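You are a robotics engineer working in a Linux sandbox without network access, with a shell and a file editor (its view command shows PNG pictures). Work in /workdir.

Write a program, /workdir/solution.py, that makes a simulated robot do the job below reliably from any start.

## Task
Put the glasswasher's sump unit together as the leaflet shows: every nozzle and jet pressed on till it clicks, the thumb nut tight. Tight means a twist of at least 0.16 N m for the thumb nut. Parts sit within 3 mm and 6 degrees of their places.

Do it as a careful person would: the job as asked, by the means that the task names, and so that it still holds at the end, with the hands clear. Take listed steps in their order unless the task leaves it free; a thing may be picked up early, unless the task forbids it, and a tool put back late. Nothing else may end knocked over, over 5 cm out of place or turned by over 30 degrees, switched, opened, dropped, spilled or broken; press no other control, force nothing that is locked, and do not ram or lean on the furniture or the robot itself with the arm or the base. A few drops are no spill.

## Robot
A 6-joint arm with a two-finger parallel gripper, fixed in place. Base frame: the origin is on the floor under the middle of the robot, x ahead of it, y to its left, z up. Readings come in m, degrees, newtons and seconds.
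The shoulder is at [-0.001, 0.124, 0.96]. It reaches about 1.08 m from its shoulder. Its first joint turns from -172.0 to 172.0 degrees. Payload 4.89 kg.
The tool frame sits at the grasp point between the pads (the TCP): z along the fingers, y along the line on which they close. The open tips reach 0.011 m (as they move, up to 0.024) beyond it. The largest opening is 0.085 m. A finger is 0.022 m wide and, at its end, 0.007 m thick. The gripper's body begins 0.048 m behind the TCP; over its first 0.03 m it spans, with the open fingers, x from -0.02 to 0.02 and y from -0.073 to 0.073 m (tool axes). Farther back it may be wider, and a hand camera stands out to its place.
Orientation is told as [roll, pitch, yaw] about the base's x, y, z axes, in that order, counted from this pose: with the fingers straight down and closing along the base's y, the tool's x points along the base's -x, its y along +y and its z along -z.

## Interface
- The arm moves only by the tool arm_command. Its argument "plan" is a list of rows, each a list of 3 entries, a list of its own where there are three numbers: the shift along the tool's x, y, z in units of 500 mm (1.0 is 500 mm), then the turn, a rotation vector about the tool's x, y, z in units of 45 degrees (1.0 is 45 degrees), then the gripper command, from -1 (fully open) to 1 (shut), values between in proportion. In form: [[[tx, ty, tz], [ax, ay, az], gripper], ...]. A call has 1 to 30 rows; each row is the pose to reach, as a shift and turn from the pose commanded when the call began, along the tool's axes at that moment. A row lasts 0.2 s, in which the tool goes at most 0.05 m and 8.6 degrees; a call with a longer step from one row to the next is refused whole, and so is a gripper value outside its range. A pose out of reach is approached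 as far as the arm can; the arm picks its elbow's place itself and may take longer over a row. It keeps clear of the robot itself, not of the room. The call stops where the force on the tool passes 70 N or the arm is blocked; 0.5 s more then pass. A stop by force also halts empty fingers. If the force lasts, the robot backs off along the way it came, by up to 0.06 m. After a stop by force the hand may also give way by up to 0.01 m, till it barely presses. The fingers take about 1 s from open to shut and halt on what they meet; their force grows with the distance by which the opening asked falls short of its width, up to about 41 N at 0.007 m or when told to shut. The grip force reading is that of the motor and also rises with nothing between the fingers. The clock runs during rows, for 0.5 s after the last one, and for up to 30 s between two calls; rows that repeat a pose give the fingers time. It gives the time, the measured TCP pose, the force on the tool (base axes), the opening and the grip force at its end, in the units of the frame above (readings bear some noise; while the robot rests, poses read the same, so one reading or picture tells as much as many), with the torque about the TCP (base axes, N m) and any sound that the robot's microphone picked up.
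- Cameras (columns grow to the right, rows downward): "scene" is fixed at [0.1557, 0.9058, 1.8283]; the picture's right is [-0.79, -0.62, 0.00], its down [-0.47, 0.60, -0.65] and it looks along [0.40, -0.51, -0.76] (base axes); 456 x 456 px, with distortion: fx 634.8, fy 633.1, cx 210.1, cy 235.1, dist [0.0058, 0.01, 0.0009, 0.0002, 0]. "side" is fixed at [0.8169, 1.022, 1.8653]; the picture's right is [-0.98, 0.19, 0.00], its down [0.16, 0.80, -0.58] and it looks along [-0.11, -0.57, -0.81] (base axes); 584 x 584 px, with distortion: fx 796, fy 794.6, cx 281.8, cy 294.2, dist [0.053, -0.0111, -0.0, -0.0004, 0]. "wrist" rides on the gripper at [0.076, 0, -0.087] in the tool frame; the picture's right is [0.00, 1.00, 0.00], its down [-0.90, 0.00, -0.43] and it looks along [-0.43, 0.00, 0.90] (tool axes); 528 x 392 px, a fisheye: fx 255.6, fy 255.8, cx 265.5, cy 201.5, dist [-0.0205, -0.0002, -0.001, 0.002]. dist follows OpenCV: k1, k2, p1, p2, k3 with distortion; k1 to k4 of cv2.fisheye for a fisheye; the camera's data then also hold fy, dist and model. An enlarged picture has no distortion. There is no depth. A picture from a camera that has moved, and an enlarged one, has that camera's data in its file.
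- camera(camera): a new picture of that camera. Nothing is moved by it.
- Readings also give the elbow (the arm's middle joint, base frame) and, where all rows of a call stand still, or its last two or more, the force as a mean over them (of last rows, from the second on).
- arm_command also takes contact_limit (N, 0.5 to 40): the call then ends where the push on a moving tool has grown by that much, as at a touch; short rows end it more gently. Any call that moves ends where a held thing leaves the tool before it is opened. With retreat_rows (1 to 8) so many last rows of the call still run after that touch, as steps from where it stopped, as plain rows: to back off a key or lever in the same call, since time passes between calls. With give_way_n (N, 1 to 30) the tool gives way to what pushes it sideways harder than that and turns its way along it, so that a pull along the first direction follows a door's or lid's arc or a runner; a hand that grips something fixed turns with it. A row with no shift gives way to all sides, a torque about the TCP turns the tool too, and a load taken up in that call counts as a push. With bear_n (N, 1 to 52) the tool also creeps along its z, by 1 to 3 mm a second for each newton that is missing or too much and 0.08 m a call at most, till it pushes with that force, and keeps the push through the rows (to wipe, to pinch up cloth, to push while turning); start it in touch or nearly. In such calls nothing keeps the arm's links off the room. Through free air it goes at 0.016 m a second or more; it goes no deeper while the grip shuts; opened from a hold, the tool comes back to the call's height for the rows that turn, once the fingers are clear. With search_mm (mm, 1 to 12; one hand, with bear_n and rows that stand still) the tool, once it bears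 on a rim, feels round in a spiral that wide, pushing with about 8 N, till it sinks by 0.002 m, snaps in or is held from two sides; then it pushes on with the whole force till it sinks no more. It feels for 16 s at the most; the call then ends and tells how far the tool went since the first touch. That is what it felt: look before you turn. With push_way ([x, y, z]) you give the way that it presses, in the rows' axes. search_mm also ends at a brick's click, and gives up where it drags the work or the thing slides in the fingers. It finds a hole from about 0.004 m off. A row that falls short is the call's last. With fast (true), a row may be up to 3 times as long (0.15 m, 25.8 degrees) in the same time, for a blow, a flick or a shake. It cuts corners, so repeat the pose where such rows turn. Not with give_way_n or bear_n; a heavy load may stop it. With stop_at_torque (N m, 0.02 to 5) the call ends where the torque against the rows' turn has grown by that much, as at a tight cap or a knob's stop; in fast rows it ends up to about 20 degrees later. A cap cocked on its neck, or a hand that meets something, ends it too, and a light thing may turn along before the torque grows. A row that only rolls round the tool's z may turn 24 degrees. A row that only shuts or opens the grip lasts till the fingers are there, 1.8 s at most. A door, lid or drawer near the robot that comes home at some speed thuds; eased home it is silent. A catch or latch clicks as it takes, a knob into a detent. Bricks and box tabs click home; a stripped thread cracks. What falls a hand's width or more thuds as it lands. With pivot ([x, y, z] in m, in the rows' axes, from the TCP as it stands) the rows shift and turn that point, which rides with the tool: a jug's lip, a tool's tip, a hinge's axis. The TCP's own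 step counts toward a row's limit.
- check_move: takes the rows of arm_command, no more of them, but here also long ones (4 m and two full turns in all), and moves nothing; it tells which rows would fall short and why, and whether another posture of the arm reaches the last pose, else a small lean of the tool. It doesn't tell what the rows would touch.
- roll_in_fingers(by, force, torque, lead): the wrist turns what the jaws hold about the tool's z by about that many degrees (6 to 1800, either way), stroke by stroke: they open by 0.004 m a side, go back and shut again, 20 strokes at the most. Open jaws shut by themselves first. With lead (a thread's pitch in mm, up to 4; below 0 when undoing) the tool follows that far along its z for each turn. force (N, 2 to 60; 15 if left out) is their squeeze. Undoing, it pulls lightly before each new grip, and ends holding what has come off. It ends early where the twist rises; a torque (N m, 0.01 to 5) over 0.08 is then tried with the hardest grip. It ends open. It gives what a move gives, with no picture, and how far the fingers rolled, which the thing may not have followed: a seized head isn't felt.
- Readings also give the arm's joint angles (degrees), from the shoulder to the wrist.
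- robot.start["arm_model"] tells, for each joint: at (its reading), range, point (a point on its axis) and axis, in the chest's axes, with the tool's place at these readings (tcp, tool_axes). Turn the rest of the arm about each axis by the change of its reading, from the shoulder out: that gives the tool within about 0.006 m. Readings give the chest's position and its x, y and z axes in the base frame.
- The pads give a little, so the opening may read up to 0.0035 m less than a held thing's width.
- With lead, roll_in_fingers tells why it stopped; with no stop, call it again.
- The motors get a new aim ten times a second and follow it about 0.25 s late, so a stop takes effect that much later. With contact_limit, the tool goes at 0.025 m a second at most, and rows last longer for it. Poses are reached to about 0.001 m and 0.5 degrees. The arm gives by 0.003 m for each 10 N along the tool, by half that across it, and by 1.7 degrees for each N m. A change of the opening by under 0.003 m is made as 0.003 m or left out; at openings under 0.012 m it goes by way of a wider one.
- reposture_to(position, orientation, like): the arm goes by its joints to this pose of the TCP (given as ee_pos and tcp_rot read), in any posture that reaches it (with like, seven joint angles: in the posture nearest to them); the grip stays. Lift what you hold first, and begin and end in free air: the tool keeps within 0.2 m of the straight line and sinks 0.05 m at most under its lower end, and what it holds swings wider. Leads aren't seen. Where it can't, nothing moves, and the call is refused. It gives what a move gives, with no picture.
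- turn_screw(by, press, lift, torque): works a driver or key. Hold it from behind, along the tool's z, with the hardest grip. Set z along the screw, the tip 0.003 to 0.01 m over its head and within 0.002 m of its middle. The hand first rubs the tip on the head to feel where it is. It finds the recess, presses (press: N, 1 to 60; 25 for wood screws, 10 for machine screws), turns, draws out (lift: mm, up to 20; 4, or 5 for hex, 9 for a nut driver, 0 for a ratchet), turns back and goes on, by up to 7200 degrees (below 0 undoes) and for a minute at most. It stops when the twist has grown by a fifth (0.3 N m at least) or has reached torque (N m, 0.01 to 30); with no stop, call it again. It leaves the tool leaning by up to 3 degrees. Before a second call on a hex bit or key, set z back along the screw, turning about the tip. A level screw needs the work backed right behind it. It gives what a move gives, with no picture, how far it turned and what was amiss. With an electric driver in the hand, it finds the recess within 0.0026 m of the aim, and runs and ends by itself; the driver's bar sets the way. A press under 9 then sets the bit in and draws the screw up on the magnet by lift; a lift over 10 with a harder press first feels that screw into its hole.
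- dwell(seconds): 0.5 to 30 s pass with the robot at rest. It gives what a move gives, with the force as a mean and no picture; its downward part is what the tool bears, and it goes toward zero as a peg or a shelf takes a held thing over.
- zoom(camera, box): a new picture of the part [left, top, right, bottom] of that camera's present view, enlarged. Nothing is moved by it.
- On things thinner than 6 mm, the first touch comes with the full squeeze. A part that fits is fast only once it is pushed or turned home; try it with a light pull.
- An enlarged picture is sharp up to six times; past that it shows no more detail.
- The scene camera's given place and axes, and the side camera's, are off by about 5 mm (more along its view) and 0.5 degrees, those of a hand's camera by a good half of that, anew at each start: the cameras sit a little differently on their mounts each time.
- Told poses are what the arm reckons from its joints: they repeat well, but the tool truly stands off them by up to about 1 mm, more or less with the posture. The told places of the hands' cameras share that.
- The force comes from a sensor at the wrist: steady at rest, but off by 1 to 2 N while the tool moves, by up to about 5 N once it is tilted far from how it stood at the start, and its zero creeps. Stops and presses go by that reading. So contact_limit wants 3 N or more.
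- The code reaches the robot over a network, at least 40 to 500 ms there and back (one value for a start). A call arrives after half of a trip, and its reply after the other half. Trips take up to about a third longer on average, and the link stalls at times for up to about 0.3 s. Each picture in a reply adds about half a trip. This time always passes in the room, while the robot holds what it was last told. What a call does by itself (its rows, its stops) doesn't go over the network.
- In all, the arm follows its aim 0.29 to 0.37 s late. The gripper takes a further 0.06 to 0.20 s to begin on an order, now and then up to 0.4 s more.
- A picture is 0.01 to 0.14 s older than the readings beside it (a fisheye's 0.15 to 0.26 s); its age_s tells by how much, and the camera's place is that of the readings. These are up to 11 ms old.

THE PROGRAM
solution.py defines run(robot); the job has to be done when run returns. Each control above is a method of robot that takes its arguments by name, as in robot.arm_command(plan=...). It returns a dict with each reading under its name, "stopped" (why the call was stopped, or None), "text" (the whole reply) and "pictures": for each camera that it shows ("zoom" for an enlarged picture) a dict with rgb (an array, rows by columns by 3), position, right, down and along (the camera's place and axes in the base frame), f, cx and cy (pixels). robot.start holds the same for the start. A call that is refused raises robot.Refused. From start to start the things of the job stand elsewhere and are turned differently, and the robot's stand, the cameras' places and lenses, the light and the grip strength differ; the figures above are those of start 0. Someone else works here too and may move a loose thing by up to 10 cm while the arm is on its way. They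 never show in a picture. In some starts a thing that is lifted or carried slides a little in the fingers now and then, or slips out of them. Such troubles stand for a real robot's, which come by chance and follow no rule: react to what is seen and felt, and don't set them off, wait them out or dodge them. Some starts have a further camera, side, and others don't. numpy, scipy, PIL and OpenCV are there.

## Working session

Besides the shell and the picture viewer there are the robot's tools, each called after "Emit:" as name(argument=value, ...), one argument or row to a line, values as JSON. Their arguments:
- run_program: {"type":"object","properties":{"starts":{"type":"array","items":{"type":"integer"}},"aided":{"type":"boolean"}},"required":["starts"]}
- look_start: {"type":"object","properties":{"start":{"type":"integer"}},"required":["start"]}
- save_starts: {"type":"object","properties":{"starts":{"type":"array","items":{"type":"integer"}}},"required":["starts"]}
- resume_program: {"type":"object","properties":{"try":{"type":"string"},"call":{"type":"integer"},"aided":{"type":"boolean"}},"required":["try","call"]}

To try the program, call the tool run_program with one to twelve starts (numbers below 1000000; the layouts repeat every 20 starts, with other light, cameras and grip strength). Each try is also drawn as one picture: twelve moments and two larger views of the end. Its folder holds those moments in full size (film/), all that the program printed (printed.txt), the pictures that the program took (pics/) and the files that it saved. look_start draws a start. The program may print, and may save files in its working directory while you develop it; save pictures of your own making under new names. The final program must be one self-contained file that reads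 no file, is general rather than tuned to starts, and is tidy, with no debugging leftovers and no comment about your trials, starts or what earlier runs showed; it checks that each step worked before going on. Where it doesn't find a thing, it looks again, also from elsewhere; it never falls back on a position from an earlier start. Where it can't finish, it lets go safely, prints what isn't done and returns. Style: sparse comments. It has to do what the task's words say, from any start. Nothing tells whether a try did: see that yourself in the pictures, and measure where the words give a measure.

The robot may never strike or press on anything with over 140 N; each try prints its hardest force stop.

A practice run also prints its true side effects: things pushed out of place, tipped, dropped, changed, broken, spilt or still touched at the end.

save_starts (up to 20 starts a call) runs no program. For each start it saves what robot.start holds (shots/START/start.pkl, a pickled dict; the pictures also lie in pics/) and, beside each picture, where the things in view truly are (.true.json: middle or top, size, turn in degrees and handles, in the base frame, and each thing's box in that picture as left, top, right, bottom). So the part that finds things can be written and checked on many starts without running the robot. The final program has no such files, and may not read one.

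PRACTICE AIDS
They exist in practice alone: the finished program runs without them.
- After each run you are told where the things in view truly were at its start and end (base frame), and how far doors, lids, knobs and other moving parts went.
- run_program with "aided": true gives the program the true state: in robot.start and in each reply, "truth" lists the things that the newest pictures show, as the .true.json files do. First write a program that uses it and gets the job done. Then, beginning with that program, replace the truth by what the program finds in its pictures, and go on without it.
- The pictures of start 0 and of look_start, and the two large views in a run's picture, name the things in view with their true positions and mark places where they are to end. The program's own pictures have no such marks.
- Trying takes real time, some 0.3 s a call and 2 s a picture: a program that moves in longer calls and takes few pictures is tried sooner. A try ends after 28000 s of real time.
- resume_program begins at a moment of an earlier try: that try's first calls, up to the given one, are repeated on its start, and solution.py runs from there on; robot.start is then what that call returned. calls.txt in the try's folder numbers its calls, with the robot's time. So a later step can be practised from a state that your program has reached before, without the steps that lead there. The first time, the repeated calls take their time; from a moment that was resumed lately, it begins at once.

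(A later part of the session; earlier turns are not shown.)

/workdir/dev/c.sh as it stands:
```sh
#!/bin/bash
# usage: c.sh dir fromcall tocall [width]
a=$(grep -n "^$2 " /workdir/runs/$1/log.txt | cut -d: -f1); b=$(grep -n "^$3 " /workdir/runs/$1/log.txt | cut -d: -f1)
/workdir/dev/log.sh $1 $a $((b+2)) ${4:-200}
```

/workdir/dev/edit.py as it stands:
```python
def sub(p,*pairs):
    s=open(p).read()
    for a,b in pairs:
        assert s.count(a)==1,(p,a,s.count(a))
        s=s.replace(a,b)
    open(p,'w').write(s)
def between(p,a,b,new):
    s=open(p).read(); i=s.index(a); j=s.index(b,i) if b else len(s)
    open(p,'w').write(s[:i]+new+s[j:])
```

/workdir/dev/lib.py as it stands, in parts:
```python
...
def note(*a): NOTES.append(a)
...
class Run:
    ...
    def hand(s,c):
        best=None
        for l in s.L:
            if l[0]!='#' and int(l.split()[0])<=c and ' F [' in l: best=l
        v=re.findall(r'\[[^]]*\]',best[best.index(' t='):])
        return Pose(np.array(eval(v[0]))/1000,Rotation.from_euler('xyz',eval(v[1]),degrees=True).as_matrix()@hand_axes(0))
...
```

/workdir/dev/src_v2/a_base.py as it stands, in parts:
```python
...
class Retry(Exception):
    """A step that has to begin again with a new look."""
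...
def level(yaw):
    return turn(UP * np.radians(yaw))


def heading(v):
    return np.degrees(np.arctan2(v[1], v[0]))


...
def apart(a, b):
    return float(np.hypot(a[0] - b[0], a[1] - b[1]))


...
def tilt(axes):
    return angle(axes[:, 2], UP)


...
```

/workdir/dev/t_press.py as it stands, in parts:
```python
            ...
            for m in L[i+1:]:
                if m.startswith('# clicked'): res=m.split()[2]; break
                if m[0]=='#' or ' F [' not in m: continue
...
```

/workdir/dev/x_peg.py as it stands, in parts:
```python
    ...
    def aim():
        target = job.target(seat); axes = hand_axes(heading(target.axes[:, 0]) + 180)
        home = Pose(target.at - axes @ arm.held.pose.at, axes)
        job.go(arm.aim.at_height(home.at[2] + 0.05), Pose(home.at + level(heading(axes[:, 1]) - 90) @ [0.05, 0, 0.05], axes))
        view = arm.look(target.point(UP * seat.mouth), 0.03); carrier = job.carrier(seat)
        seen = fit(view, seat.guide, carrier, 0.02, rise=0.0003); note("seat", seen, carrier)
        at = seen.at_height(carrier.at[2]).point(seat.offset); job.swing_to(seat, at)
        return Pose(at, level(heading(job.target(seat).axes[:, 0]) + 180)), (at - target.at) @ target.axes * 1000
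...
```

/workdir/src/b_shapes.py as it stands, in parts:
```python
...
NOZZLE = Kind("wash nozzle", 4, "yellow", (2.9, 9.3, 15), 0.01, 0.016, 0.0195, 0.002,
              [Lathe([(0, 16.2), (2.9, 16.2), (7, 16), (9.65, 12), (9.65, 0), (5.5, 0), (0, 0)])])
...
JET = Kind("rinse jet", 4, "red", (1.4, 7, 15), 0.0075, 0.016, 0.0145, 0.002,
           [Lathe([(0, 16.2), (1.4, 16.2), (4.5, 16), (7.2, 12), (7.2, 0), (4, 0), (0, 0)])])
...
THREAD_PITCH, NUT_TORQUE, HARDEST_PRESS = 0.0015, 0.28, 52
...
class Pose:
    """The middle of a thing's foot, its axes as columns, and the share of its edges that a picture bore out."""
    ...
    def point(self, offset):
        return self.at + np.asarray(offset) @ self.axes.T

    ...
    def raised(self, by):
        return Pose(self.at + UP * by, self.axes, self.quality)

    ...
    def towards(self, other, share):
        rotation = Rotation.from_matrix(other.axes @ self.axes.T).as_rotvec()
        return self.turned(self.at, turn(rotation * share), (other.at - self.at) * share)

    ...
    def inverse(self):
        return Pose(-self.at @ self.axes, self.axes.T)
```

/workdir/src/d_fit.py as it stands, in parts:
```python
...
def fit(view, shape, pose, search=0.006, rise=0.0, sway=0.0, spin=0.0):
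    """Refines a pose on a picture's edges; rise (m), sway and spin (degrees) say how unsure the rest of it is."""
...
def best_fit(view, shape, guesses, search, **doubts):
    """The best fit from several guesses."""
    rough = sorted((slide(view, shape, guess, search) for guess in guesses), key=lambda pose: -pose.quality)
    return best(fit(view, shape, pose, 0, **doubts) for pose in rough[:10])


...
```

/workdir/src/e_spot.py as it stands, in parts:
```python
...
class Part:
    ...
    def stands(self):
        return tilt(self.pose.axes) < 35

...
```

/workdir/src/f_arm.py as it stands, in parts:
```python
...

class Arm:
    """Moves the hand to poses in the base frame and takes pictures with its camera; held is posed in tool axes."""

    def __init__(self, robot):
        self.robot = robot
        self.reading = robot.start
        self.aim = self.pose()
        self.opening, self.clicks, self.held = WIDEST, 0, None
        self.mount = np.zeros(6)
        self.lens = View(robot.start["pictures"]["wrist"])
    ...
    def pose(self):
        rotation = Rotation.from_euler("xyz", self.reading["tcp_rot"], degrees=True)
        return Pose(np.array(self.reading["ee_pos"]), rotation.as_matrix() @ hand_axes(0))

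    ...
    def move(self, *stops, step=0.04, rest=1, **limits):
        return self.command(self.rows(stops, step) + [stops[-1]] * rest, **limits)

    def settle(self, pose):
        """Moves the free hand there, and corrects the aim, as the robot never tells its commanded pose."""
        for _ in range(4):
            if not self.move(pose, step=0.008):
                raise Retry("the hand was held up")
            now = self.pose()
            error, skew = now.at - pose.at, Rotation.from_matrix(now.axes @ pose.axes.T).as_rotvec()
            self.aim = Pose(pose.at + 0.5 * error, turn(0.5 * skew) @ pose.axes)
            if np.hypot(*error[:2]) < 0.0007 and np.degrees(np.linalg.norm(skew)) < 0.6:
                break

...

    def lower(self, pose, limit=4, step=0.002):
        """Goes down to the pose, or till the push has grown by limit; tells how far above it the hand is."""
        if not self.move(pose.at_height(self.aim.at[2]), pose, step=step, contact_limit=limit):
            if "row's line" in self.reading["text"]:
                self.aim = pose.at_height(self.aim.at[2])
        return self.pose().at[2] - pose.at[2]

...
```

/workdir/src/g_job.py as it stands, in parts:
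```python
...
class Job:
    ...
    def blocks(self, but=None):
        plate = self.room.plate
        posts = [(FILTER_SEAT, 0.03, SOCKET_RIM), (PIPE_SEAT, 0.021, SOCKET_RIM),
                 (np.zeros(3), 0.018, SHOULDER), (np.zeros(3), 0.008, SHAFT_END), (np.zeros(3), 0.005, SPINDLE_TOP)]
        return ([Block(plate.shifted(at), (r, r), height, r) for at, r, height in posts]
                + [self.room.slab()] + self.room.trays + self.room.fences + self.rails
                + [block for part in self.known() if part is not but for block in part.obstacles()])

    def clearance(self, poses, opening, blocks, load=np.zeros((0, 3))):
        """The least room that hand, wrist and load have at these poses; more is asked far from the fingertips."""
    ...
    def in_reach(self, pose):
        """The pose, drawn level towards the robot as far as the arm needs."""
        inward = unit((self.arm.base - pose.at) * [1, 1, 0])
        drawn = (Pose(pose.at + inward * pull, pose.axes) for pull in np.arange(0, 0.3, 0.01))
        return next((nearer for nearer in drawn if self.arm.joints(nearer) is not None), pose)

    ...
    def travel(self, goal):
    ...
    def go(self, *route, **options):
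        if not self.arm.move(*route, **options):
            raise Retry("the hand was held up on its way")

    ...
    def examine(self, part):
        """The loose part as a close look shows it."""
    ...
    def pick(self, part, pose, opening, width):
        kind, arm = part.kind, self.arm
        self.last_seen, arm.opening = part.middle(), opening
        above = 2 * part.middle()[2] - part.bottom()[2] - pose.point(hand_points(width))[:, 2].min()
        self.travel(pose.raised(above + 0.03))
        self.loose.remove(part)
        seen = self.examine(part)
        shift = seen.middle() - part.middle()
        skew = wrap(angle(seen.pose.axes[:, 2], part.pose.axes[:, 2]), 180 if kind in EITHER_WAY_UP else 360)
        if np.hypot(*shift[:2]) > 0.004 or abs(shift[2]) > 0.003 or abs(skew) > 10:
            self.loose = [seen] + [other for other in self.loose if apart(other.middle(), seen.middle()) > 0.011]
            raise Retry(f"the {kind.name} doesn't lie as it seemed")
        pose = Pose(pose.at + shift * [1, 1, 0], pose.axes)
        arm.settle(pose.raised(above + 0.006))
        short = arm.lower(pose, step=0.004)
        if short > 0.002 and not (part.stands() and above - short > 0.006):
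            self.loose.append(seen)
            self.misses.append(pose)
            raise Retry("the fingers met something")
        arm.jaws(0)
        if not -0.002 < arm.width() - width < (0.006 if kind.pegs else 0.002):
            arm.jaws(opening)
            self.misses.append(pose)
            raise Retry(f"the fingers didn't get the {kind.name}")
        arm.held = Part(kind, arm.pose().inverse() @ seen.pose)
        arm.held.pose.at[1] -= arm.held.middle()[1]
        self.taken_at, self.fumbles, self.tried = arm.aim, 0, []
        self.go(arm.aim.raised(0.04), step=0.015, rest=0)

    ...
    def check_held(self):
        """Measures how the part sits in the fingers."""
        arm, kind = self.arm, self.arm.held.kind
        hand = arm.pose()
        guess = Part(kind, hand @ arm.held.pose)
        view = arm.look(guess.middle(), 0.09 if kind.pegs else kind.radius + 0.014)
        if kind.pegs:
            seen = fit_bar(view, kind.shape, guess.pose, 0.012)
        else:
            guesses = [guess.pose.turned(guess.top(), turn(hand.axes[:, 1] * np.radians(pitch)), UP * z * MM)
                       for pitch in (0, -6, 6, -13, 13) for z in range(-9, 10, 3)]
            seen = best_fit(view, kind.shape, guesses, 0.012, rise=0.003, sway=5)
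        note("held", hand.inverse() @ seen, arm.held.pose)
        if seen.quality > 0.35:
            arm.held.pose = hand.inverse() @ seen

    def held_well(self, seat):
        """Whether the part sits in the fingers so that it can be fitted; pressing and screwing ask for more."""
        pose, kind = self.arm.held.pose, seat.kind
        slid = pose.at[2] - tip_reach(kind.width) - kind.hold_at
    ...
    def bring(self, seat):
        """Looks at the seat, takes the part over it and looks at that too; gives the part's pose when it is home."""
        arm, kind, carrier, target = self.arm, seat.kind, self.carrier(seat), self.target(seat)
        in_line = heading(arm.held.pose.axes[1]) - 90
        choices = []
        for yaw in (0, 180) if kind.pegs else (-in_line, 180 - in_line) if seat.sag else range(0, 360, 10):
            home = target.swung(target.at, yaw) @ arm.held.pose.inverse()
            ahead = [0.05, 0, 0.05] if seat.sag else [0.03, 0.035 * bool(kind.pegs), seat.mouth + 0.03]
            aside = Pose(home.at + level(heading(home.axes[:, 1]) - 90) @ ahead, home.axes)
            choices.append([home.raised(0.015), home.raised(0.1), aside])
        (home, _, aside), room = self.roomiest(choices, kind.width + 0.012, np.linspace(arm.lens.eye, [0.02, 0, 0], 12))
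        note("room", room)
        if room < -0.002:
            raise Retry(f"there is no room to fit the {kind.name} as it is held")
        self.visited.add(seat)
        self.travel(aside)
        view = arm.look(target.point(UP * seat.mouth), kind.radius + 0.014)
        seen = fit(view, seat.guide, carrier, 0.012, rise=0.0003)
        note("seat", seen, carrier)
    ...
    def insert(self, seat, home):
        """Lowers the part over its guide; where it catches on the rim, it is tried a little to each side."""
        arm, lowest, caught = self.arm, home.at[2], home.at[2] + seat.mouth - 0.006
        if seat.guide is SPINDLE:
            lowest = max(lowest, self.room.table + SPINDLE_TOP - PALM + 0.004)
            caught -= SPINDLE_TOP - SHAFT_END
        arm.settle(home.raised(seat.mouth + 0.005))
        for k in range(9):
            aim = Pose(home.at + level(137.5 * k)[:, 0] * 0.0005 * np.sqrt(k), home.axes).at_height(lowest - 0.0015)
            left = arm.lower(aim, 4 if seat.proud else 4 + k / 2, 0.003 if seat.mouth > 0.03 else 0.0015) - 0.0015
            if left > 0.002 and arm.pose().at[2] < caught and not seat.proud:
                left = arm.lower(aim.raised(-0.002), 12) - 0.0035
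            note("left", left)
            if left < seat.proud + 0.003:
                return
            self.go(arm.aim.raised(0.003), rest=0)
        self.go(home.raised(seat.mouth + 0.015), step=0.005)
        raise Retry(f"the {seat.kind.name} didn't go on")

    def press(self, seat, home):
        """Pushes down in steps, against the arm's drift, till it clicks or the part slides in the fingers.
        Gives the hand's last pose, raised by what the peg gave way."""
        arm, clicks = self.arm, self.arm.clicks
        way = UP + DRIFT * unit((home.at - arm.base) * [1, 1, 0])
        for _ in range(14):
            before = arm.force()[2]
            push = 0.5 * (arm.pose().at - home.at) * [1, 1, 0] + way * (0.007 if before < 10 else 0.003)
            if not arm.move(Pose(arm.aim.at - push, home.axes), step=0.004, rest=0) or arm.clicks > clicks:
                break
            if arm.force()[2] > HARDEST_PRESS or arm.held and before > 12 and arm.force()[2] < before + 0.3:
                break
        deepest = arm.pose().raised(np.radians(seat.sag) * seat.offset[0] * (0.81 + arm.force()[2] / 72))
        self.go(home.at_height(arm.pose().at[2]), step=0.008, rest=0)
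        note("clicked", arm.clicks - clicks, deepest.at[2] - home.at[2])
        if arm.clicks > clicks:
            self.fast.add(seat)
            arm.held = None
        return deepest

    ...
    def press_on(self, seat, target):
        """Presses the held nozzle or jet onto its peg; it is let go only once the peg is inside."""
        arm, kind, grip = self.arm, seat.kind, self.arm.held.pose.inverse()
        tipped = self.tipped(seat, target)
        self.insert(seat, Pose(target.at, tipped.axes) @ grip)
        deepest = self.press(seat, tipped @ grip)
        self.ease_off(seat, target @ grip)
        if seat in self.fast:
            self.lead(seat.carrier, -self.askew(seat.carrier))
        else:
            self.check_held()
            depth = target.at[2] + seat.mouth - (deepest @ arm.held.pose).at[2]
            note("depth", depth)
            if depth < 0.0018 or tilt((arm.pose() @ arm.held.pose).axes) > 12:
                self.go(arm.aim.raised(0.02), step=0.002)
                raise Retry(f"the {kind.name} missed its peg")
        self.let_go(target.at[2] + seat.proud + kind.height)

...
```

```bash
cd /workdir/dev; cat x_peg.py x_e.py; for d in ../runs/03[3-9]_*; do echo $d; head -c 1500 $d/printed.txt | cut -c1-110 | head -14; done
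```

```text
def _run(robot):
    robot.start['pictures']['wrist'] = robot.camera(camera='wrist')['pictures']['wrist']
    robot.start['arm_model'] = {k: np.array(v) for k, v in {'at': [-29.23, 3.58, 0.0, 103.3, 106.92, 90.11, -29.29], 'range': [[-170.0, 170.0], [-95.0, 112.0], [0.0, 0.0], [2.0, 164.0], [-66.0, 273.0], [-170.0, 170.0], [-175.0, 175.0]], 'point': [[0.06, 0.0, 0.0], [0.1274, 0.1204, 0.0], [0.1274, 0.1204, 0.0], [0.0866, -0.0069, 0.4242], [0.4139, -0.19, 0.3103], [0.4759, -0.0792, 0.3103], [0.5632, -0.1282, 0.2104]], 'axis': [[0.0, 0.0, 1.0], [0.4883, 0.8726, 0.0], [0.0, 0.0, 0.0], [0.4883, 0.8726, 0.0], [-0.4883, -0.8726, 0.0], [-0.8726, 0.4883, -0.0005], [-0.0005, -0.0019, -1.0]], 'slides': [False, False, False, False, False, False, False], 'tcp': [0.5631, -0.1285, 0.0683], 'tool_axes': [[-1.0, -0.0011, 0.0005], [-0.0011, 1.0, -0.0019], [-0.0005, -0.0019, -1.0]]}.items()}
    job = Job(robot); arm = job.arm
    arm.mount = np.array(MOUNT); arm.opening = 0
    arm.held = Part(NOZZLE, Pose(np.array(HELD) * MM, hand_axes(0).T))
    seat = [s for s in LEAFLET if s.kind is NOZZLE][2]
    hub = np.array(HUB) * MM
    class Rm: pass
    job.room = Rm(); job.room.plate = Pose(hub - UP * 0.081, np.eye(3))
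    job.fitted[LEAFLET[4]] = Part(WASH_ARM, Pose(hub, level(90)))
    def tr():
        r = robot.camera(camera="scene"); T = r["truth"]; T = T["things"] if isinstance(T, dict) else T
        return [(t["name"][5:8], np.round((np.array(t["centre"]) - hub) * 1000).astype(int).tolist(), t["tilt"], t["yaw"] if "arm" in t["name"] else "") for t in T if t["name"].startswith("wash") and t["centre"][2] > 0.8]
    def aim():
        target = job.target(seat); axes = hand_axes(heading(target.axes[:, 0]) + 180)
        home = Pose(target.at - axes @ arm.held.pose.at, axes)
        job.go(arm.aim.at_height(home.at[2] + 0.05), Pose(home.at + level(heading(axes[:, 1]) - 90) @ [0.05, 0, 0.05], axes))
        view = arm.look(target.point(UP * seat.mouth), 0.03); carrier = job.carrier(seat)
        seen = fit(view, seat.guide, carrier, 0.02, rise=0.0003); note("seat", seen, carrier)
        at = seen.at_height(carrier.at[2]).point(seat.offset); job.swing_to(seat, at)
        return Pose(at, level(heading(job.target(seat).axes[:, 0]) + 180)), (at - target.at) @ target.axes * 1000
    trials(job, arm, seat, aim, tr)
MOUNT=[0.0019541048529011134, 0.0013120133956383902, 0.0003323331538537095, 0.004877947867009357, -0.005566391159424183, -0.0024820729690080328]
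HELD=[0.3,-0.1,26.8]; HUB=[621.3,151.2,801.1]
def trials(job, arm, seat, aim, tr):
    o = arm.aim
    def go(x, y, z, det=None, rot=0, **k):
        p = Pose(o.at + np.array([x, y, z]) * MM, o.axes)
        arm.move(*([Pose(p.at + np.array(det) * MM, turn(np.radians([rot, rot, rot])) @ p.axes)] * 2 if det else []), p, **k)
        e = (arm.pose().point([0, 0, 0.026]) - p.point([0, 0, 0.026])) * 1000
        return "(" + " ".join(f"{v:.1f}" for v in e[:2]) + ")"
    pts = [(0, 0), (0, 0), (0.25, 0), (0.5, 0), (0.75, 0), (1, 0), (1, 0.25), (1, 0.5), (1, 0.75), (1, 1), (0.4, 0.6), (0, 0)]
    for det, rot in (((3, 3, 3), 0), ((-3, -3, 3), 0), ((2, 2, 8), 0), ((6, 6, 6), 1), ((0, 0, 8), 0)):
        print(det, rot, *[go(x, y, 0, det, rot) for x, y in pts])
        print("   then down", *[go(0, 0, -z, step=0.0015, contact_limit=4) for z in (3, 6)])
../runs/033_start66
   swung [0.1, 0.6, 0.0]
0 0 0 c -0.3@3 -2.9@13 [ 0.3 -0.6] [('arm', [0, 0, 13], 4, 90.0), ('noz', [0, -116, 23], 4, ''), ('noz', [0, -
9.0 [('arm', [0, 1, 12], 0, 90.0), ('noz', [0, -115, 35], 3, ''), ('noz', [0, -59, 25], 0, ''), ('noz', [1, 61
7.5 [('arm', [0, 1, 12], 0, 90.0), ('noz', [0, -115, 33], 3, ''), ('noz', [0, -59, 25], 1, ''), ('noz', [1, 61
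6.0 [('arm', [0, 1, 12], 1, 90.0), ('noz', [0, -115, 32], 3, ''), ('noz', [0, -60, 25], 1, ''), ('noz', [1, 61
4.5 [('arm', [0, 1, 12], 2, 90.0), ('noz', [0, -115, 30], 3, ''), ('noz', [0, -60, 24], 2, ''), ('noz', [1, 60
3.0 [('arm', [0, 1, 12], 2, 90.0), ('noz', [0, -115, 29], 3, ''), ('noz', [0, -60, 23], 3, ''), ('noz', [1, 60
1.5 [('arm', [0, 0, 13], 3, 90.0), ('noz', [0, -115, 27], 3, ''), ('noz', [0, -60, 22], 4, ''), ('noz', [1, 60
0.0 [('arm', [0, 0, 13], 4, 90.0), ('noz', [0, -115, 27], 3, ''), ('noz', [0, -60, 22], 4, ''), ('noz', [0, 59
-1.5 [('arm', [0, 0, 13], 4, 90.0), ('noz', [0, -115, 26], 3, ''), ('noz', [0, -60, 22], 4, ''), ('noz', [0, 5
1 0 0 s -0.1@4 -2.5@11 [ 0.9 -0.5] [('arm', [0, 0, 13], 4, 90.0), ('noz', [1, -116, 23], 3, ''), ('noz', [0, -
2 -1 0 c 2.0@1 -1.3@6 [ 0.7 -0.3] [('arm', [0, 0, 13], 4, 90.0), ('noz', [0, -114, 25], 8, ''), ('noz', [0, -6
3 1 0 c 0.4@2 -2.3@8
../runs/034_start66
at first noz[0, -115, 27]t5 peg8
 swung -7.1
0 0 -1.6 noz[6, -114, 39]t4 peg7 | noz[5, -114, 26]t4 peg1 [-0.5 -0.3] | -1.5@12  peg1 swung 6.3
1 0 -0.8 noz[0, -114, 39]t4 peg1 | noz[1, -115, 26]t4 peg-2 [ 0.5 -0.3] | -1.7@15 peg-2 swung 2.9
2 0 0 noz[-2, -114, 39]t5 peg-2 | noz[-2, -115, 26]t2 peg-2 [ 0.2 -0.7] | -3.0@11 peg-2 swung 0.3
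3 0 0.8 noz[-1, -115, 39]t5 peg-2 | noz[-1, -115, 25]t4 peg-18 [ 0.5 -0.2] | -2.5@13 eg-18 swung 16.8
4 0 1.6 noz[-18, -113, 38]t4 peg-20 | noz[-17, -113, 27]t4 peg-10 [0.6 0.2] | -0.2@12 eg-10 swung -10.3
5 -1 -1.6 noz[-10, -114, 39]t4 peg-10 | noz[-10, -114, 27]t4 peg-18 [ 0.2 -0.1] | -0.2@11 eg-18 swung 8.9
6 -1 -0.8 noz[-19, -113, 38]t4 peg-18 | noz[-18, -114, 26]t1 peg-19 [ 0.1 -1.1] | -2.1@11 eg-19 swung 1.1
7 -1 0 noz[-19, -113, 39]t4 peg-19 | noz[-19, -114, 27]t4 peg-19 [-0. -1.] | -1.6@9 eg-19 swung -0.5
8 -1 0.8 noz[-17, -113, 39]t4 peg-19 | noz[-17, -113, 26]t2 peg-7 [ 0.2 -0.5] | -1.7@16 peg-7 swung -11.7
9 -1 1.6 noz[-5, -114, 39]t4 peg-7 | noz[-5, -114, 25]t4 peg59 [ 0.3 -0.7] | -7.5@1 peg59 swung -6.0
10 0 -1.6 noz[-3, -125, 39]t5 peg59 | noz[-3, -124, 24]t5 peg59 [-0.2 -0. ] | -7.9@1 peg59 swung 19.4
11 0 -0.8 noz[-21, -124, 39]t5 peg59 | noz[-22, -123, 24]t5 peg59 [-0.   0.2] | -8.1@1 peg59 swung 16.6
../runs/035_start66
orig: [11 -0.9] [31 -8.3] [-0 -2.8] [-2 -3.0] [44 -8.3] [-8 -1.0] [-1 -2.4] [-1 -2.6] [0 -2.9] [5 -0.9] [-1 -1
slow: [-11 -0.3] [-0 -2.6] [-1 -2.0] [6 -0.9] [10 -1.0] [2 -1.1] [-0 -2.7] [-0 -3.0] [-1 0.3] [4 -1.1] [0 -2.8
25: [4 -1.3] [-1 -2.9] [-0 -2.5] [-1 -2.6] [4 -0.8] [-5 -0.8] [-4 -1.3] [-0 -3.1] [-0 -3.3] [-2 -1.0] [-3 -0.5
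75: [-5 -0.6] [-5 -0.7] [0 -2.6] [4 -0.7] [4 -0.8] [-8 2.4] [0 -2.8] Traceback (most recent call last):
  File "<frozen runpy>", line 203, in _run_module_as_main
  File "<frozen runpy>", line 88, in _run_code
  File "solution.py", line 1804, in run
    _run(_Spy(robot))
    ~~~~^^^^^^^^^^^^^
  File "solution.py", line 1829, in _run
    trials(job, arm, seat, aim, tr)
    ~~~~~~^^^^^^^^^^^^^^^^^^^^^^^^^
../runs/036_start66
16: [-6 -0.4] [-2 -0.3] [-1 -3.0] [9 -1.1] [9 -0.8] [-0 -2.2] [3 -0.3] [5 -0.2] [6 -0.8] 
-14: [-81 -8.4] [-5 -0.8] [-1 -2.2] [-0 -2.8] [-5 -0.2] [-0 -2.2] [-8 -0.3] [-6 1.6] [96 -7.3] 
10: [-6 -0.7] [-7 -0.9] [4 -0.6] [4 -0.8] [4 -1.0] [-8 -0.8] [-7 -0.5] [-6 -0.5] [4 -0.5] 
22: [5 -0.0] [6 -0.9] [21 -6.5] [-29 -8.1] [7 -0.7] [12 -1.5] [7 -0.3] [21 -6.3] [4 -0.6] 
../runs/037_start66
still (0.1 -0.4 0.1) (0.1 -0.4 0.1) (0.0 -0.4 0.1)
up (-0.2 -0.2 0.5) down1 (0.0 -0.1 0.5) (0.0 -0.3 0.3) (-0.1 -0.3 0.3) (-0.2 -0.4 0.2) (-0.2 0.1 0.4) (0.0 -0.
up (-0.2 -0.2 0.5) down1 (-0.3 -0.3 0.5) (-0.4 -0.2 0.2) (-0.4 -0.2 0.2) (-0.3 -0.1 0.0) (-0.3 -0.2 0.1) (-0.3
down1+x.3 (0.3 0.2 0.1) (0.5 -0.9 -0.1) (0.3 -0.9 -0.1) (-0.3 -0.9 0.1) (0.3 -0.6 -0.1) -x (0.8 -0.3 0.1) (-0.
x.3 (-0.4 -0.7 0.1) (0.4 -0.3 -0.2) (0.1 -0.4 -0.1) (-0.2 -0.4 -0.1) (0.3 -0.1 0.0) (0.0 -0.2 0.0) -x (0.3 -0.
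y.3 (0.7 -0.7 0.1) (0.7 -1.0 0.1) (0.6 -0.2 0.2) (0.6 -0.5 0.1) (0.6 -0.8 0.1) (0.3 -0.4 0.0) -y (0.3 -0.1 -0.
0.008 (-0.1 -0.7 0.5) (-0.1 -0.6 0.4) (-0.2 -0.6 -0.0) (-0.2 -0.8 -0.1) (0.0 -0.8 -0.1) (0.1 -0.9 0.4)
0.008 (0.1 -0.6 0.2) (0.1 -0.9 -0.1) (0.2 -0.8 -0.2) (0.3 -0.8 0.0) (0.2 -0.9 0.3) (0.1 -0.9 0.1)
0.0015 (0.0 -0.1 0.5) (0.4 -0.3 -0.1) (0.3 -0.4 0.1) (0.3 -0.1 -0.1) (0.3 -0.5 -0.1) (0.5 -0.3 -0.1)
0.0015 (0.3 -0.3 -0.3) (0.4 -0.4 0.1) (0.4 -0.3 -0.3) (0.2 -0.3 0.2) (0.5 -0.4 0.2) (0.5 -0.3 -0.3)
0.0005 (0.2 -0.3 -0.1) (0.5 -0.4 -0.2) (0.3 -0.3 0.4) (0.3 -0.5 0.4) (0.1 -0.3 -0.1) (0.4 -0.4 0.3)
0.0005 (0.2 -0.2 -0.0) (0.3 -0.5 0.4) (0.4 -0.5 -0.1) (0.1 -0.6 0.6) (0.1 -0.4 0.3) (0.2 -0.5 0.2)
../runs/038_start66
0.0015 0.5: [-6 -1.0 e-0.4] [-6 -0.9 e0.6] [-6 -0.8 e0.1] [1 -2.5 e0.3] [-0 -2.3 e-0.2] [-0 -2.5 e0.3] [5 -1.1
0.0015 -0.3: [-0 -2.8 e0.5] [4 -1.3 e0.3] [0 -2.6 e0.6] [0 -2.5 e-0.0] [-1 -2.6 e0.4] [1 -2.7 e0.3] [-47 -9.2 
0.0015 -1.1: [-1 -2.5 e0.8] [1 -0.3 e0.2] [-0 -0.7 e0.1] [1 -0.6 e-0.2] [-1 -0.3 e0.0] [-0 -0.7 e0.5] [-1 -0.3
0.005 0.5: [-3 -0.8 e0.3] [15 -1.3 e0.5] [0 -3.0 e-0.4] [0 -2.5 e0.4] [-8 -0.7 e0.2] [-1 -2.4 e-0.5] [7 -1.0 e
0.005 -0.3: [-93 -9.1 e-0.3] [3 -0.7 e0.0] [1 -2.0 e0.2] [1 -2.0 e-0.0] [1 -1.9 e-0.0] [-6 0.2 e-0.5] [7 -0.4 
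0.005 -1.1: [1 0.0 e0.3] [1 0.3 e0.4] [-3 -0.4 e-0.2] [0 -2.1 e0.1] [0 -2.5 e-0.2] [-5 -0.4 e-0.0] [-0 -0.2 e0
../runs/039_start66
(3, 3, 3) 0 (0.4 -0.5) (0.2 -0.5) (0.5 -0.8) (0.2 -0.5) (0.2 -0.5) (0.4 -0.4) (0.2 -0.1) (0.0 -0.5) (-0.2 -0.6
   then down (-0.2 -0.6) (-0.4 -0.7)
(-3, -3, 3) 0 (-0.4 -0.8) (-0.1 -0.6) (-0.6 -0.7) (-0.2 -0.7) (-0.4 -0.7) (-0.5 -0.9) (-0.4 -0.9) (-0.2 -0.8) 
   then down (0.0 -1.2) (0.1 -1.3)
(2, 2, 8) 0 (-0.7 -0.5) (0.0 -0.9) (0.1 -1.1) (-0.5 -0.7) (-1.0 -0.8) (-0.4 -0.9) (-0.1 -0.9) (-0.8 -1.4) (-0.
   then down (0.0 -0.8) (0.1 -0.7)
(6, 6, 6) 1 (-0.7 -0.9) (-0.6 -0.8) (-0.5 -0.9) (-0.0 -1.0) (-0.2 -0.6) (-1.0 -0.6) (-1.1 -1.2) (-0.4 -1.4) (-
   then down (-0.8 -1.4) (-0.8 -1.4)
(0, 0, 8) 0 (-0.5 -1.4) (-0.5 -1.5) (-0.6 -1.4) (-0.9 -1.4) (-0.6 -1.2) (-0.9 -1.2) (-1.2 -1.4) (-1.2 -1.7) (-
   then down (-0.7 -1.5) (-0.7 -1.6)
```

```bash
cd /workdir; for d in runs/025_* runs/027_* runs/031_*; do echo -n "${d#runs/}: "; grep -h "^# \(depth\|clicked\)" $d/log.txt | sed -e 's/# clicked /c/' -e 's/# depth /D/' | tr '\n' ';'; echo; done
```

```text
025_start40: c1 0.1;c1 -0.2;c1 -1.8;c1 -0.5;c1 -0.5;c1 -0.0;c1 -2.0;c1 -2.2;
025_start42: c1 0.5;c1 0.6;c0 3.2;D-0.1;c0 5.8;D1.1;c0 9.7;D-1.6;c0 6.4;D-1.0;c0 4.5;D-0.6;c1 0.3;c0 3.5;D1.3;c0 2.2;D0.9;c1 0.3;c1 -0.2;c1 -0.3;c1 -1.1;c1 -2.0;
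025_start46: c1 0.6;c1 0.7;c0 -1.3;D5.9;c1 1.4;c1 -0.9;c1 0.5;c1 -1.6;c1 -2.0;c1 -2.0;
025_start49: c1 0.8;c1 0.3;c0 2.7;D1.4;c0 7.1;D-2.3;c1 -0.6;c0 4.0;D0.5;c0 3.0;D-0.4;c0 3.3;D-0.9;c1 0.6;c1 -0.1;c1 0.3;c1 -0.2;c1 -1.2;
027_start47: c1 0.6;c1 0.5;c1 -0.3;c0 5.6;D-0.7;c1 0.1;c1 -0.4;c1 -0.1;c1 -1.4;c1 -2.0;
027_start50: c1 0.7;c1 1.0;c1 -0.4;c1 0.5;c1 -0.5;c1 0.4;c1 -2.3;c1 -1.5;
027_start51: c1 -0.9;c1 -0.7;c1 -0.3;c1 -0.2;c1 0.3;c1 -0.4;c1 -0.7;c1 -1.7;
027_start52: c1 1.0;c1 0.2;c1 0.5;c1 -0.5;c1 -0.5;c1 -0.4;c1 -0.9;c1 -1.6;
027_start53: c1 0.3;c1 -0.6;c1 -0.2;c1 0.5;c1 -0.2;c1 1.5;c1 -1.1;c1 -0.8;
027_start54: c1 0.1;c1 0.4;c1 -0.2;c1 -1.2;c1 -0.3;c1 -1.1;c1 -0.1;c1 -1.7;
031_start60: c0 5.9;D2.0;c1 0.8;c1 -1.5;c0 -1.0;D-0.8;c1 0.7;c1 0.2;c1 0.3;c1 -1.5;c1 -2.1;c1 -2.2;
031_start61: c1 0.7;c1 -0.5;c1 1.5;
031_start62: c1 0.8;c1 0.0;c1 0.5;c1 0.5;c1 -0.6;c1 -0.3;c1 -0.9;c1 -1.4;
031_start63: c1 -0.7;c1 0.3;c1 -0.2;c1 0.4;c1 -0.1;c1 -0.4;c0 -3.6;D1.5;c1 -1.1;c1 -1.4;
031_start64: c1 0.3;c1 0.6;c1 0.5;c0 6.4;D-1.0;c1 0.0;c0 2.3;D0.1;c1 0.3;c1 -0.2;c1 -1.8;c1 -1.7;
031_start65: c1 0.3;c1 0.3;c1 -0.7;c1 -0.2;c1 -0.7;c1 -0.8;c1 -1.0;c1 -2.0;
031_start66: c1 -0.2;c1 0.1;c0 5.2;D-0.6;c1 -0.5;c1 -1.6;c1 -0.3;c1 -0.6;c1 -1.7;c1 -1.6;
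031_start67: c1 0.0;c1 -1.2;c0 3.9;D0.8;c0 8.0;D-0.7;c1 -0.0;c0 4.8;D1.1;c0 -64.4;D72.5;
031_start68: c1 -0.0;c1 0.1;c1 0.9;c0 7.4;D-1.6;c0 -0.2;D6.7;c1 0.5;c0 -1.4;D5.2;c1 -0.3;c1 -0.5;c1 -0.6;
031_start69: c1 0.4;c1 0.9;c1 0.3;c1 0.7;c1 -0.7;c1 -0.3;c1 -1.8;c1 -1.8;
```

```bash
cd /workdir; rm -rf dev/src_v3; cp -r src dev/src_v3; cd dev; cat > e1.py <<'E'
from edit import *
p='/workdir/src/f_arm.py'
between(p,"    def settle(self, pose):","    def lower(self",'''    def settle(self, pose, within=0.0007):
        """Moves the free hand there, and corrects the aim, as the robot never tells its commanded pose."""
        foot = self.held.pose.at if self.held else np.zeros(3)
        for k in range(12):
            if not self.move(*[pose.raised(0.002)] * bool(k), pose, step=0.008):
                raise Retry("the hand was held up")
            now = self.pose()
            self.aim = pose.towards(now, 0.5)
            skew = Rotation.from_matrix(now.axes @ pose.axes.T).magnitude()
            if apart(now.point(foot), pose.point(foot)) < within and np.degrees(skew) < 0.6:
                break
        note("settle", k, apart(now.point(foot), pose.point(foot)))

''')
p='/workdir/src/g_job.py'
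sub(p,
('''        self.travel(pose.raised(above + 0.03))
        self.loose.remove(part)
        seen = self.examine(part)
''','''        over = pose.raised(above + 0.03)
        way_in = [ahead(over, [x, 0, 0]) for x in (0.05, 0.025, 0)]
        if kind not in (NOZZLE, JET) or not part.stands() or self.clearance(way_in, opening, self.blocks()) < 0.006:
            way_in = [over]
        self.travel(way_in[0])
        self.loose.remove(part)
        seen = self.examine(part)
'''),
('''        arm.settle(pose.raised(above + 0.006))
''','''        if way_in[1:]:
            self.go(over, rest=0)
        arm.settle(pose.raised(above + 0.006))
'''),
('''            seen = best_fit(view, kind.shape, guesses, 0.012, rise=0.003, sway=5)
        note("held", hand.inverse() @ seen, arm.held.pose)
''','''            seen = best_fit(view, kind.shape, guesses, 0.012, rise=0.003, sway=5)
        note("held", hand.inverse() @ seen, arm.held.pose)
        if kind in (NOZZLE, JET):
            still = fit(view, kind.shape, guess.pose, 0.002, sway=2)
            note("still", hand.inverse() @ still, arm.held.pose)
            if apart(still.at, guess.pose.at) < 0.0013 and still.quality > max(seen.quality - 0.15, 0.35):
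                return
'''),
('''            ahead = [0.05, 0, 0.05] if seat.sag else [0.03, 0.035 * bool(kind.pegs), seat.mouth + 0.03]
            aside = Pose(home.at + level(heading(home.axes[:, 1]) - 90) @ ahead, home.axes)
            choices.append([home.raised(0.015), home.raised(0.1), aside])
''','''            aside = ahead(home, [0.05, 0, 0.05] if seat.sag else [0.03, 0.035 * bool(kind.pegs), seat.mouth + 0.03])
            choices.append([home.raised(0.015), self.in_reach(home.raised(0.1)), self.in_reach(aside)])
'''),
('''        arm.settle(home.raised(seat.mouth + 0.005))
''','''        arm.settle(home.raised(seat.mouth + 0.005), 0.0003 if seat.sag else 0.0007)
'''),
('''            if not arm.move(Pose(arm.aim.at - push, home.axes), step=0.004, rest=0) or arm.clicks > clicks:
                break
            if arm.force()[2] > HARDEST_PRESS or arm.held and before > 12 and arm.force()[2] < before + 0.3:
                break
        deepest = arm.pose().raised(np.radians(seat.sag) * seat.offset[0] * (0.81 + arm.force()[2] / 72))
''','''            stopped = not arm.move(Pose(arm.aim.at - push, home.axes), step=0.004, rest=0)
            force = arm.force()[2]
            deepest = arm.pose().raised(np.radians(seat.sag) * seat.offset[0] * (0.81 + force / 72))
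            slides = arm.held and 12 < before > force - 0.3
            if stopped or arm.clicks > clicks or slides or force > HARDEST_PRESS or deepest.at[2] < home.at[2] - 0.004:
                break
'''),
('''            if depth < 0.0018 or tilt(''','''            if not 0.0027 < depth < seat.mouth + 0.002 or tilt('''),
)
sub('/workdir/src/f_arm.py',('''class Arm:
''','''def ahead(hand, offset):
    """The hand, shifted away from its camera's side, to its left, and up."""
    return Pose(hand.at + level(heading(hand.axes[:, 1]) - 90) @ offset, hand.axes)


class Arm:
'''))
E
python3 e1.py; cd ..; dev/c.sh 031_start67 345 412 150 | cut -c1-140
```

```text
345 mv 2 t=614 [624.7 248.7 813.8] [1.0 3.7 90.5] F [-0.1 0.3 0.7] M [-0.07 -0.04 0.01] w=19.6 | 
346 mv 2 t=616 [625.2 247.9 806.7] [1.1 3.7 90.5] F [0.1 0.6 0.7] M [-0.1 0.0 0.01] w=19.6 | 
347 mv 2 t=617 [625.1 249.0 799.5] [1.0 3.7 90.5] F [-0.6 0.5 1.0] M [-0.08 -0.1 0.02] w=19.6 | 
348 mv 2 t=618 [624.9 249.1 792.4] [1.1 3.7 90.5] F [-0.4 0.2 0.2] M [-0.05 -0.06 0.01] w=19.6 | 
349 mv 2 t=619 [624.9 248.8 785.4] [1.0 3.7 90.5] F [-0.5 0.4 0.4] M [-0.07 -0.08 0.02] w=19.6 | 
350 mv 2 t=620 [625.0 249.0 778.5] [1.1 3.7 90.5] F [-0.6 0.2 0.4] M [-0.04 -0.1 0.02] w=19.6 | 
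351 mv 2 t=622 [624.9 248.9 771.3] [1.0 3.7 90.5] F [-0.6 0.0 0.6] M [0.0 -0.1 0.01] w=19.6 | 
352 mv 2 t=623 [625.6 248.3 766.7] [0.9 3.6 90.5] F [-1.3 0.7 4.7] M [0.0 -0.08 0.02] w=19.6 | 
353 mv 2 t=624 [625.4 248.3 766.6] [0.4 3.5 90.5] F [-5.8 -3.6 23.2] M [0.05 -0.21 0.02] w=19.6 | 
354 mv 1 t=625 [625.4 248.2 766.6] [0.4 3.5 90.4] F [-7.5 -4.8 29.0] M [0.15 -0.21 0.02] w=19.6 | 
355 mv 1 t=626 [625.4 248.2 766.5] [0.4 3.5 90.4] F [-11.3 -7.2 36.8] M [0.12 -0.11 0.0] w=19.6 | 
356 mv 2 t=627 [626.2 249.5 766.8] [1.0 3.7 90.5] F [-0.4 -0.6 1.2] M [0.06 -0.06 0.0] w=19.6 | 
# clicked 0 -64.4
357 mv 5 t=629 [626.0 246.9 775.9] [0.7 -0.7 90.5] F [-0.9 0.2 0.7] M [-0.05 -0.14 -0.01] w=19.6 | 
# held q=0.71 at=[-0.7 0.4 24.6] d=[-0.3 0.6 0.1] r=[-0.4 -0.4 0.1]
# depth 72.5
359 mv 1 t=632 [626.0 247.0 776.0] [0.7 -0.7 90.5] F [-0.7 0.1 0.4] M [-0.03 -0.12 0.0] w=23.6 |  
360 mv 1 t=633 [626.0 247.0 776.0] [0.7 -0.7 90.5] F [-0.8 -0.3 0.7] M [0.03 -0.13 0.0] w=31.6 |  
361 mv 6 t=635 [626.2 246.2 882.4] [0.7 -0.7 90.5] F [-0.1 0.0 0.3] M [-0.02 -0.04 0.0] w=31.6 | 
362 mv 11 t=638 [566.8 213.2 939.5] [0.3 -0.4 30.3] F [-0.5 0.3 0.7] M [-0.06 -0.09 -0.02] w=84.8 | 
# inspect wash nozzle q=0.09 at=[618.9 246.4 826.4] d=[-7.0 -1.8 8.0] r=[-0.1 -0.2 -0.0]
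364 mv 17 t=643 [625.1 317.5 939.6] [0.1 0.1 -89.6] F [-0.5 0.2 0.3] M [-0.04 -0.1 0.0] w=84.8 | 
# inspect wash nozzle q=0.08 at=[631.6 243.4 824.4] d=[5.7 -4.8 6.0] r=[-0.3 0.1 0.0]
366 mv 2 t=644 [625.0 317.4 939.7] [0.1 0.1 -89.6] F [-0.7 0.4 0.5] M [-0.06 -0.12 0.01] w=84.8 |  
# inspect wash nozzle q=0.09 at=[631.2 240.3 820.4] d=[5.4 -7.9 2.0] r=[-0.3 0.3 -0.0]
# ---- wash nozzle
368 mv 15 t=648 [701.4 248.8 991.9] [0.4 0.1 1.7] F [-0.4 0.2 0.4] M [-0.05 -0.07 0.0] w=84.8 | 
# scan wash nozzle 1.22 q=0.40 at=[650.6 159.9 750.9] d=[-11.3 -3.2 1.5] r=[-11.2 88.5 11.4]
# scan wash nozzle 1.79 q=0.97 at=[624.3 247.8 741.5] d=[0.3 0.3 -7.9] r=[-0.4 -0.2 -0.0]
# grasp
372 mv 20 t=659 [608.5 18.8 875.4] [0.0 0.3 -94.4] F [0.1 0.4 0.9] M [-0.06 0.0 0.01] w=34.0 | 
373 mv 16 lim=3 t=664 [608.4 19.1 845.5] [0.1 0.3 -94.4] F [0.2 -0.1 1.1] M [-0.01 0.0 0.01] w=34.0 | 
374 mv 1 t=665 [608.3 19.1 845.5] [0.1 0.3 -94.4] F [-0.2 0.3 0.8] M [-0.06 -0.05 0.01] w=0.0 |  
375 mv 30 t=672 [666.8 29.9 845.7] [0.0 0.3 -64.7] F [-0.5 -0.1 0.1] M [-0.01 -0.1 -0.01] w=0.0 | 
376 mv 26 t=678 [705.6 60.1 846.0] [0.1 0.0 -40.0] F [-0.7 -0.1 0.6] M [0.01 -0.12 -0.01] w=0.0 | 
377 mv 1 t=679 [705.6 60.1 846.0] [0.1 0.0 -40.0] F [-0.9 -0.2 0.7] M [0.01 -0.16 0.0] w=4.0 |  
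378 mv 1 t=680 [705.7 60.1 846.0] [0.1 0.0 -40.0] F [-0.6 -0.1 0.4] M [0.01 -0.11 0.0] w=12.0 |  
379 mv 2 t=682 [705.4 60.0 875.9] [0.1 0.0 -40.0] F [-0.4 0.7 0.6] M [-0.12 -0.07 -0.01] w=12.0 | 
# grasp 0 [-0.0 -0.0 33.0] 11.2
380 mv 15 t=686 [624.2 248.4 811.9] [-0.1 0.0 10.3] F [-0.6 0.2 0.9] M [-0.03 -0.1 0.01] w=34.0 | 
# seen q=0.73 at=[624.7 247.6 741.5] d=[0.4 -0.2 0.0] r=[-0.0 0.0 -0.0]
382 mv 4 t=688 [624.9 247.9 787.4] [-0.1 0.0 10.3] F [-0.7 0.3 0.9] M [-0.05 -0.12 0.01] w=34.0 | 
383 mv 6 lim=4 t=690 [624.7 247.9 775.0] [-0.1 0.0 10.3] F [-0.3 0.6 0.4] M [-0.09 -0.06 0.01] w=34.0 | 
384 mv 1 t=692 [624.7 247.9 775.0] [-0.1 0.0 9.8] F [-0.5 0.4 0.6] M [-0.06 -0.07 0.01] w=20.0 |  
385 mv 3 t=693 [624.7 248.1 815.2] [-0.1 0.0 9.8] F [-0.8 0.3 -0.1] M [-0.05 -0.14 0.0] w=20.0 | 
# set down 0 0 43.8
386 mv 20 t=699 [556.0 -131.1 782.1] [0.2 0.2 -29.9] F [-0.2 0.4 1.0] M [-0.07 -0.04 0.01] w=20.0 | 
387 mv 2 t=700 [555.9 -130.7 769.3] [0.2 0.2 -29.9] F [-0.4 0.4 0.9] M [-0.08 -0.07 0.01] w=20.0 | 
388 mv 15 lim=3 t=703 [556.2 -131.0 759.1] [0.2 0.2 -29.9] F [-0.2 0.2 1.2] M [-0.06 -0.06 0.0] w=20.0 |  stopped in row 10: TOUCH
389 mv 1 t=704 [556.2 -131.0 759.1] [0.2 0.2 -29.9] F [-0.4 0.3 0.7] M [-0.05 -0.08 0.0] w=24.4 |  
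390 mv 1 t=706 [556.2 -131.0 759.1] [0.2 0.2 -29.9] F [-0.3 0.2 0.9] M [-0.03 -0.05 0.0] w=32.0 |  
391 mv 3 t=707 [556.4 -131.1 819.1] [0.2 0.2 -29.9] F [-0.5 0.1 0.5] M [-0.02 -0.08 0.01] w=32.4 | 
# ---- wash nozzle
392 mv 10 t=710 [631.6 -129.6 992.2] [0.0 -0.1 1.4] F [-0.8 0.4 0.5] M [-0.09 -0.13 0.0] w=85.3 | 
# scan wash nozzle 1.84 q=0.99 at=[555.5 -130.9 725.6] d=[-0.5 0.4 -7.8] r=[0.1 0.5 -0.0]
# grasp 0 [0.0 -0.0 26.0] 38.1
395 mv 12 t=716 [555.8 -131.4 796.1] [0.3 0.1 -30.1] F [-0.3 0.6 1.3] M [-0.11 -0.05 0.01] w=33.2 | 
# seen q=0.71 at=[555.8 -131.0 725.6] d=[0.3 -0.1 0.0] r=[-0.0 -0.0 -0.0]
397 mv 4 t=718 [556.1 -130.6 771.9] [0.3 0.1 -30.1] F [-0.5 0.5 1.0] M [-0.09 -0.1 0.01] w=33.2 | 
398 mv 8 lim=4 t=720 [556.2 -130.7 752.5] [0.3 0.1 -30.1] F [-0.4 0.3 0.8] M [-0.07 -0.08 0.01] w=33.2 | 
399 mv 1 t=722 [556.2 -130.7 752.6] [0.3 0.1 -30.1] F [-0.4 0.3 1.0] M [-0.05 -0.07 0.01] w=19.6 |  
400 mv 3 t=723 [556.1 -130.5 792.3] [0.3 0.1 -30.1] F [-0.5 0.8 -0.1] M [-0.12 -0.09 -0.01] w=19.6 | 
# room 18.4
401 mv 12 t=726 [566.2 175.6 895.5] [0.5 -0.5 -39.9] F [-0.2 -0.3 0.1] M [0.03 -0.04 0.01] w=19.6 | 
# seat q=0.20 at=[628.4 135.5 800.4] d=[11.7 2.0 -0.0] r=[-0.0 -0.0 0.0]
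403 mv 11 t=730 [652.4 135.5 1052.3] [0.1 0.0 1.6] F [-0.2 0.5 0.2] M [-0.1 -0.04 0.0] w=19.6 | 
# unit 815.4 290.7 170.2
405 mv 2 t=731 [652.2 135.5 1052.2] [0.1 0.0 1.6] F [-0.2 0.6 0.1] M [-0.11 -0.04 0.0] w=19.6 |  
# unit 804.0 462.9 191.0
407 mv 5 t=734 [611.9 205.3 1052.6] [0.1 0.0 1.6] F [-0.5 -0.3 0.2] M [0.02 -0.08 -0.01] w=19.6 | 
# unit 372.9 396.0 332.9
409 mv 7 t=736 [711.9 65.3 1052.1] [0.1 0.0 1.6] F [-0.5 1.0 0.5] M [-0.16 -0.07 0.0] w=19.6 | 
# unit 680.2 524.2 186.8
411 mv 4 t=738 [711.8 65.8 1082.4] [0.1 0.0 1.6] F [-0.3 0.4 0.2] M [-0.07 -0.06 -0.02] w=19.6 | 
412 mv 19 t=743 [555.7 -131.0 776.9] [-0.1 0.1 -29.7] F [-0.3 0.3 0.3] M [-0.06 -0.06 0.01] w=19.6 | 
413 mv 2 t=744 [555.9 -131.0 764.1] [-0.1 0.1 -29.7] F [-0.3 0.5 0.5] M [-0.08 -0.06 0.01] w=19.6 | 
414 mv 15 lim=3 t=747 [556.0 -131.0 752.5] [-0.1 0.1 -29.7] F [-0.7 0.0 0.9] M [-0.02 -0.12 0.0] w=19.6 |  stopped in row 11: TOUCH
```

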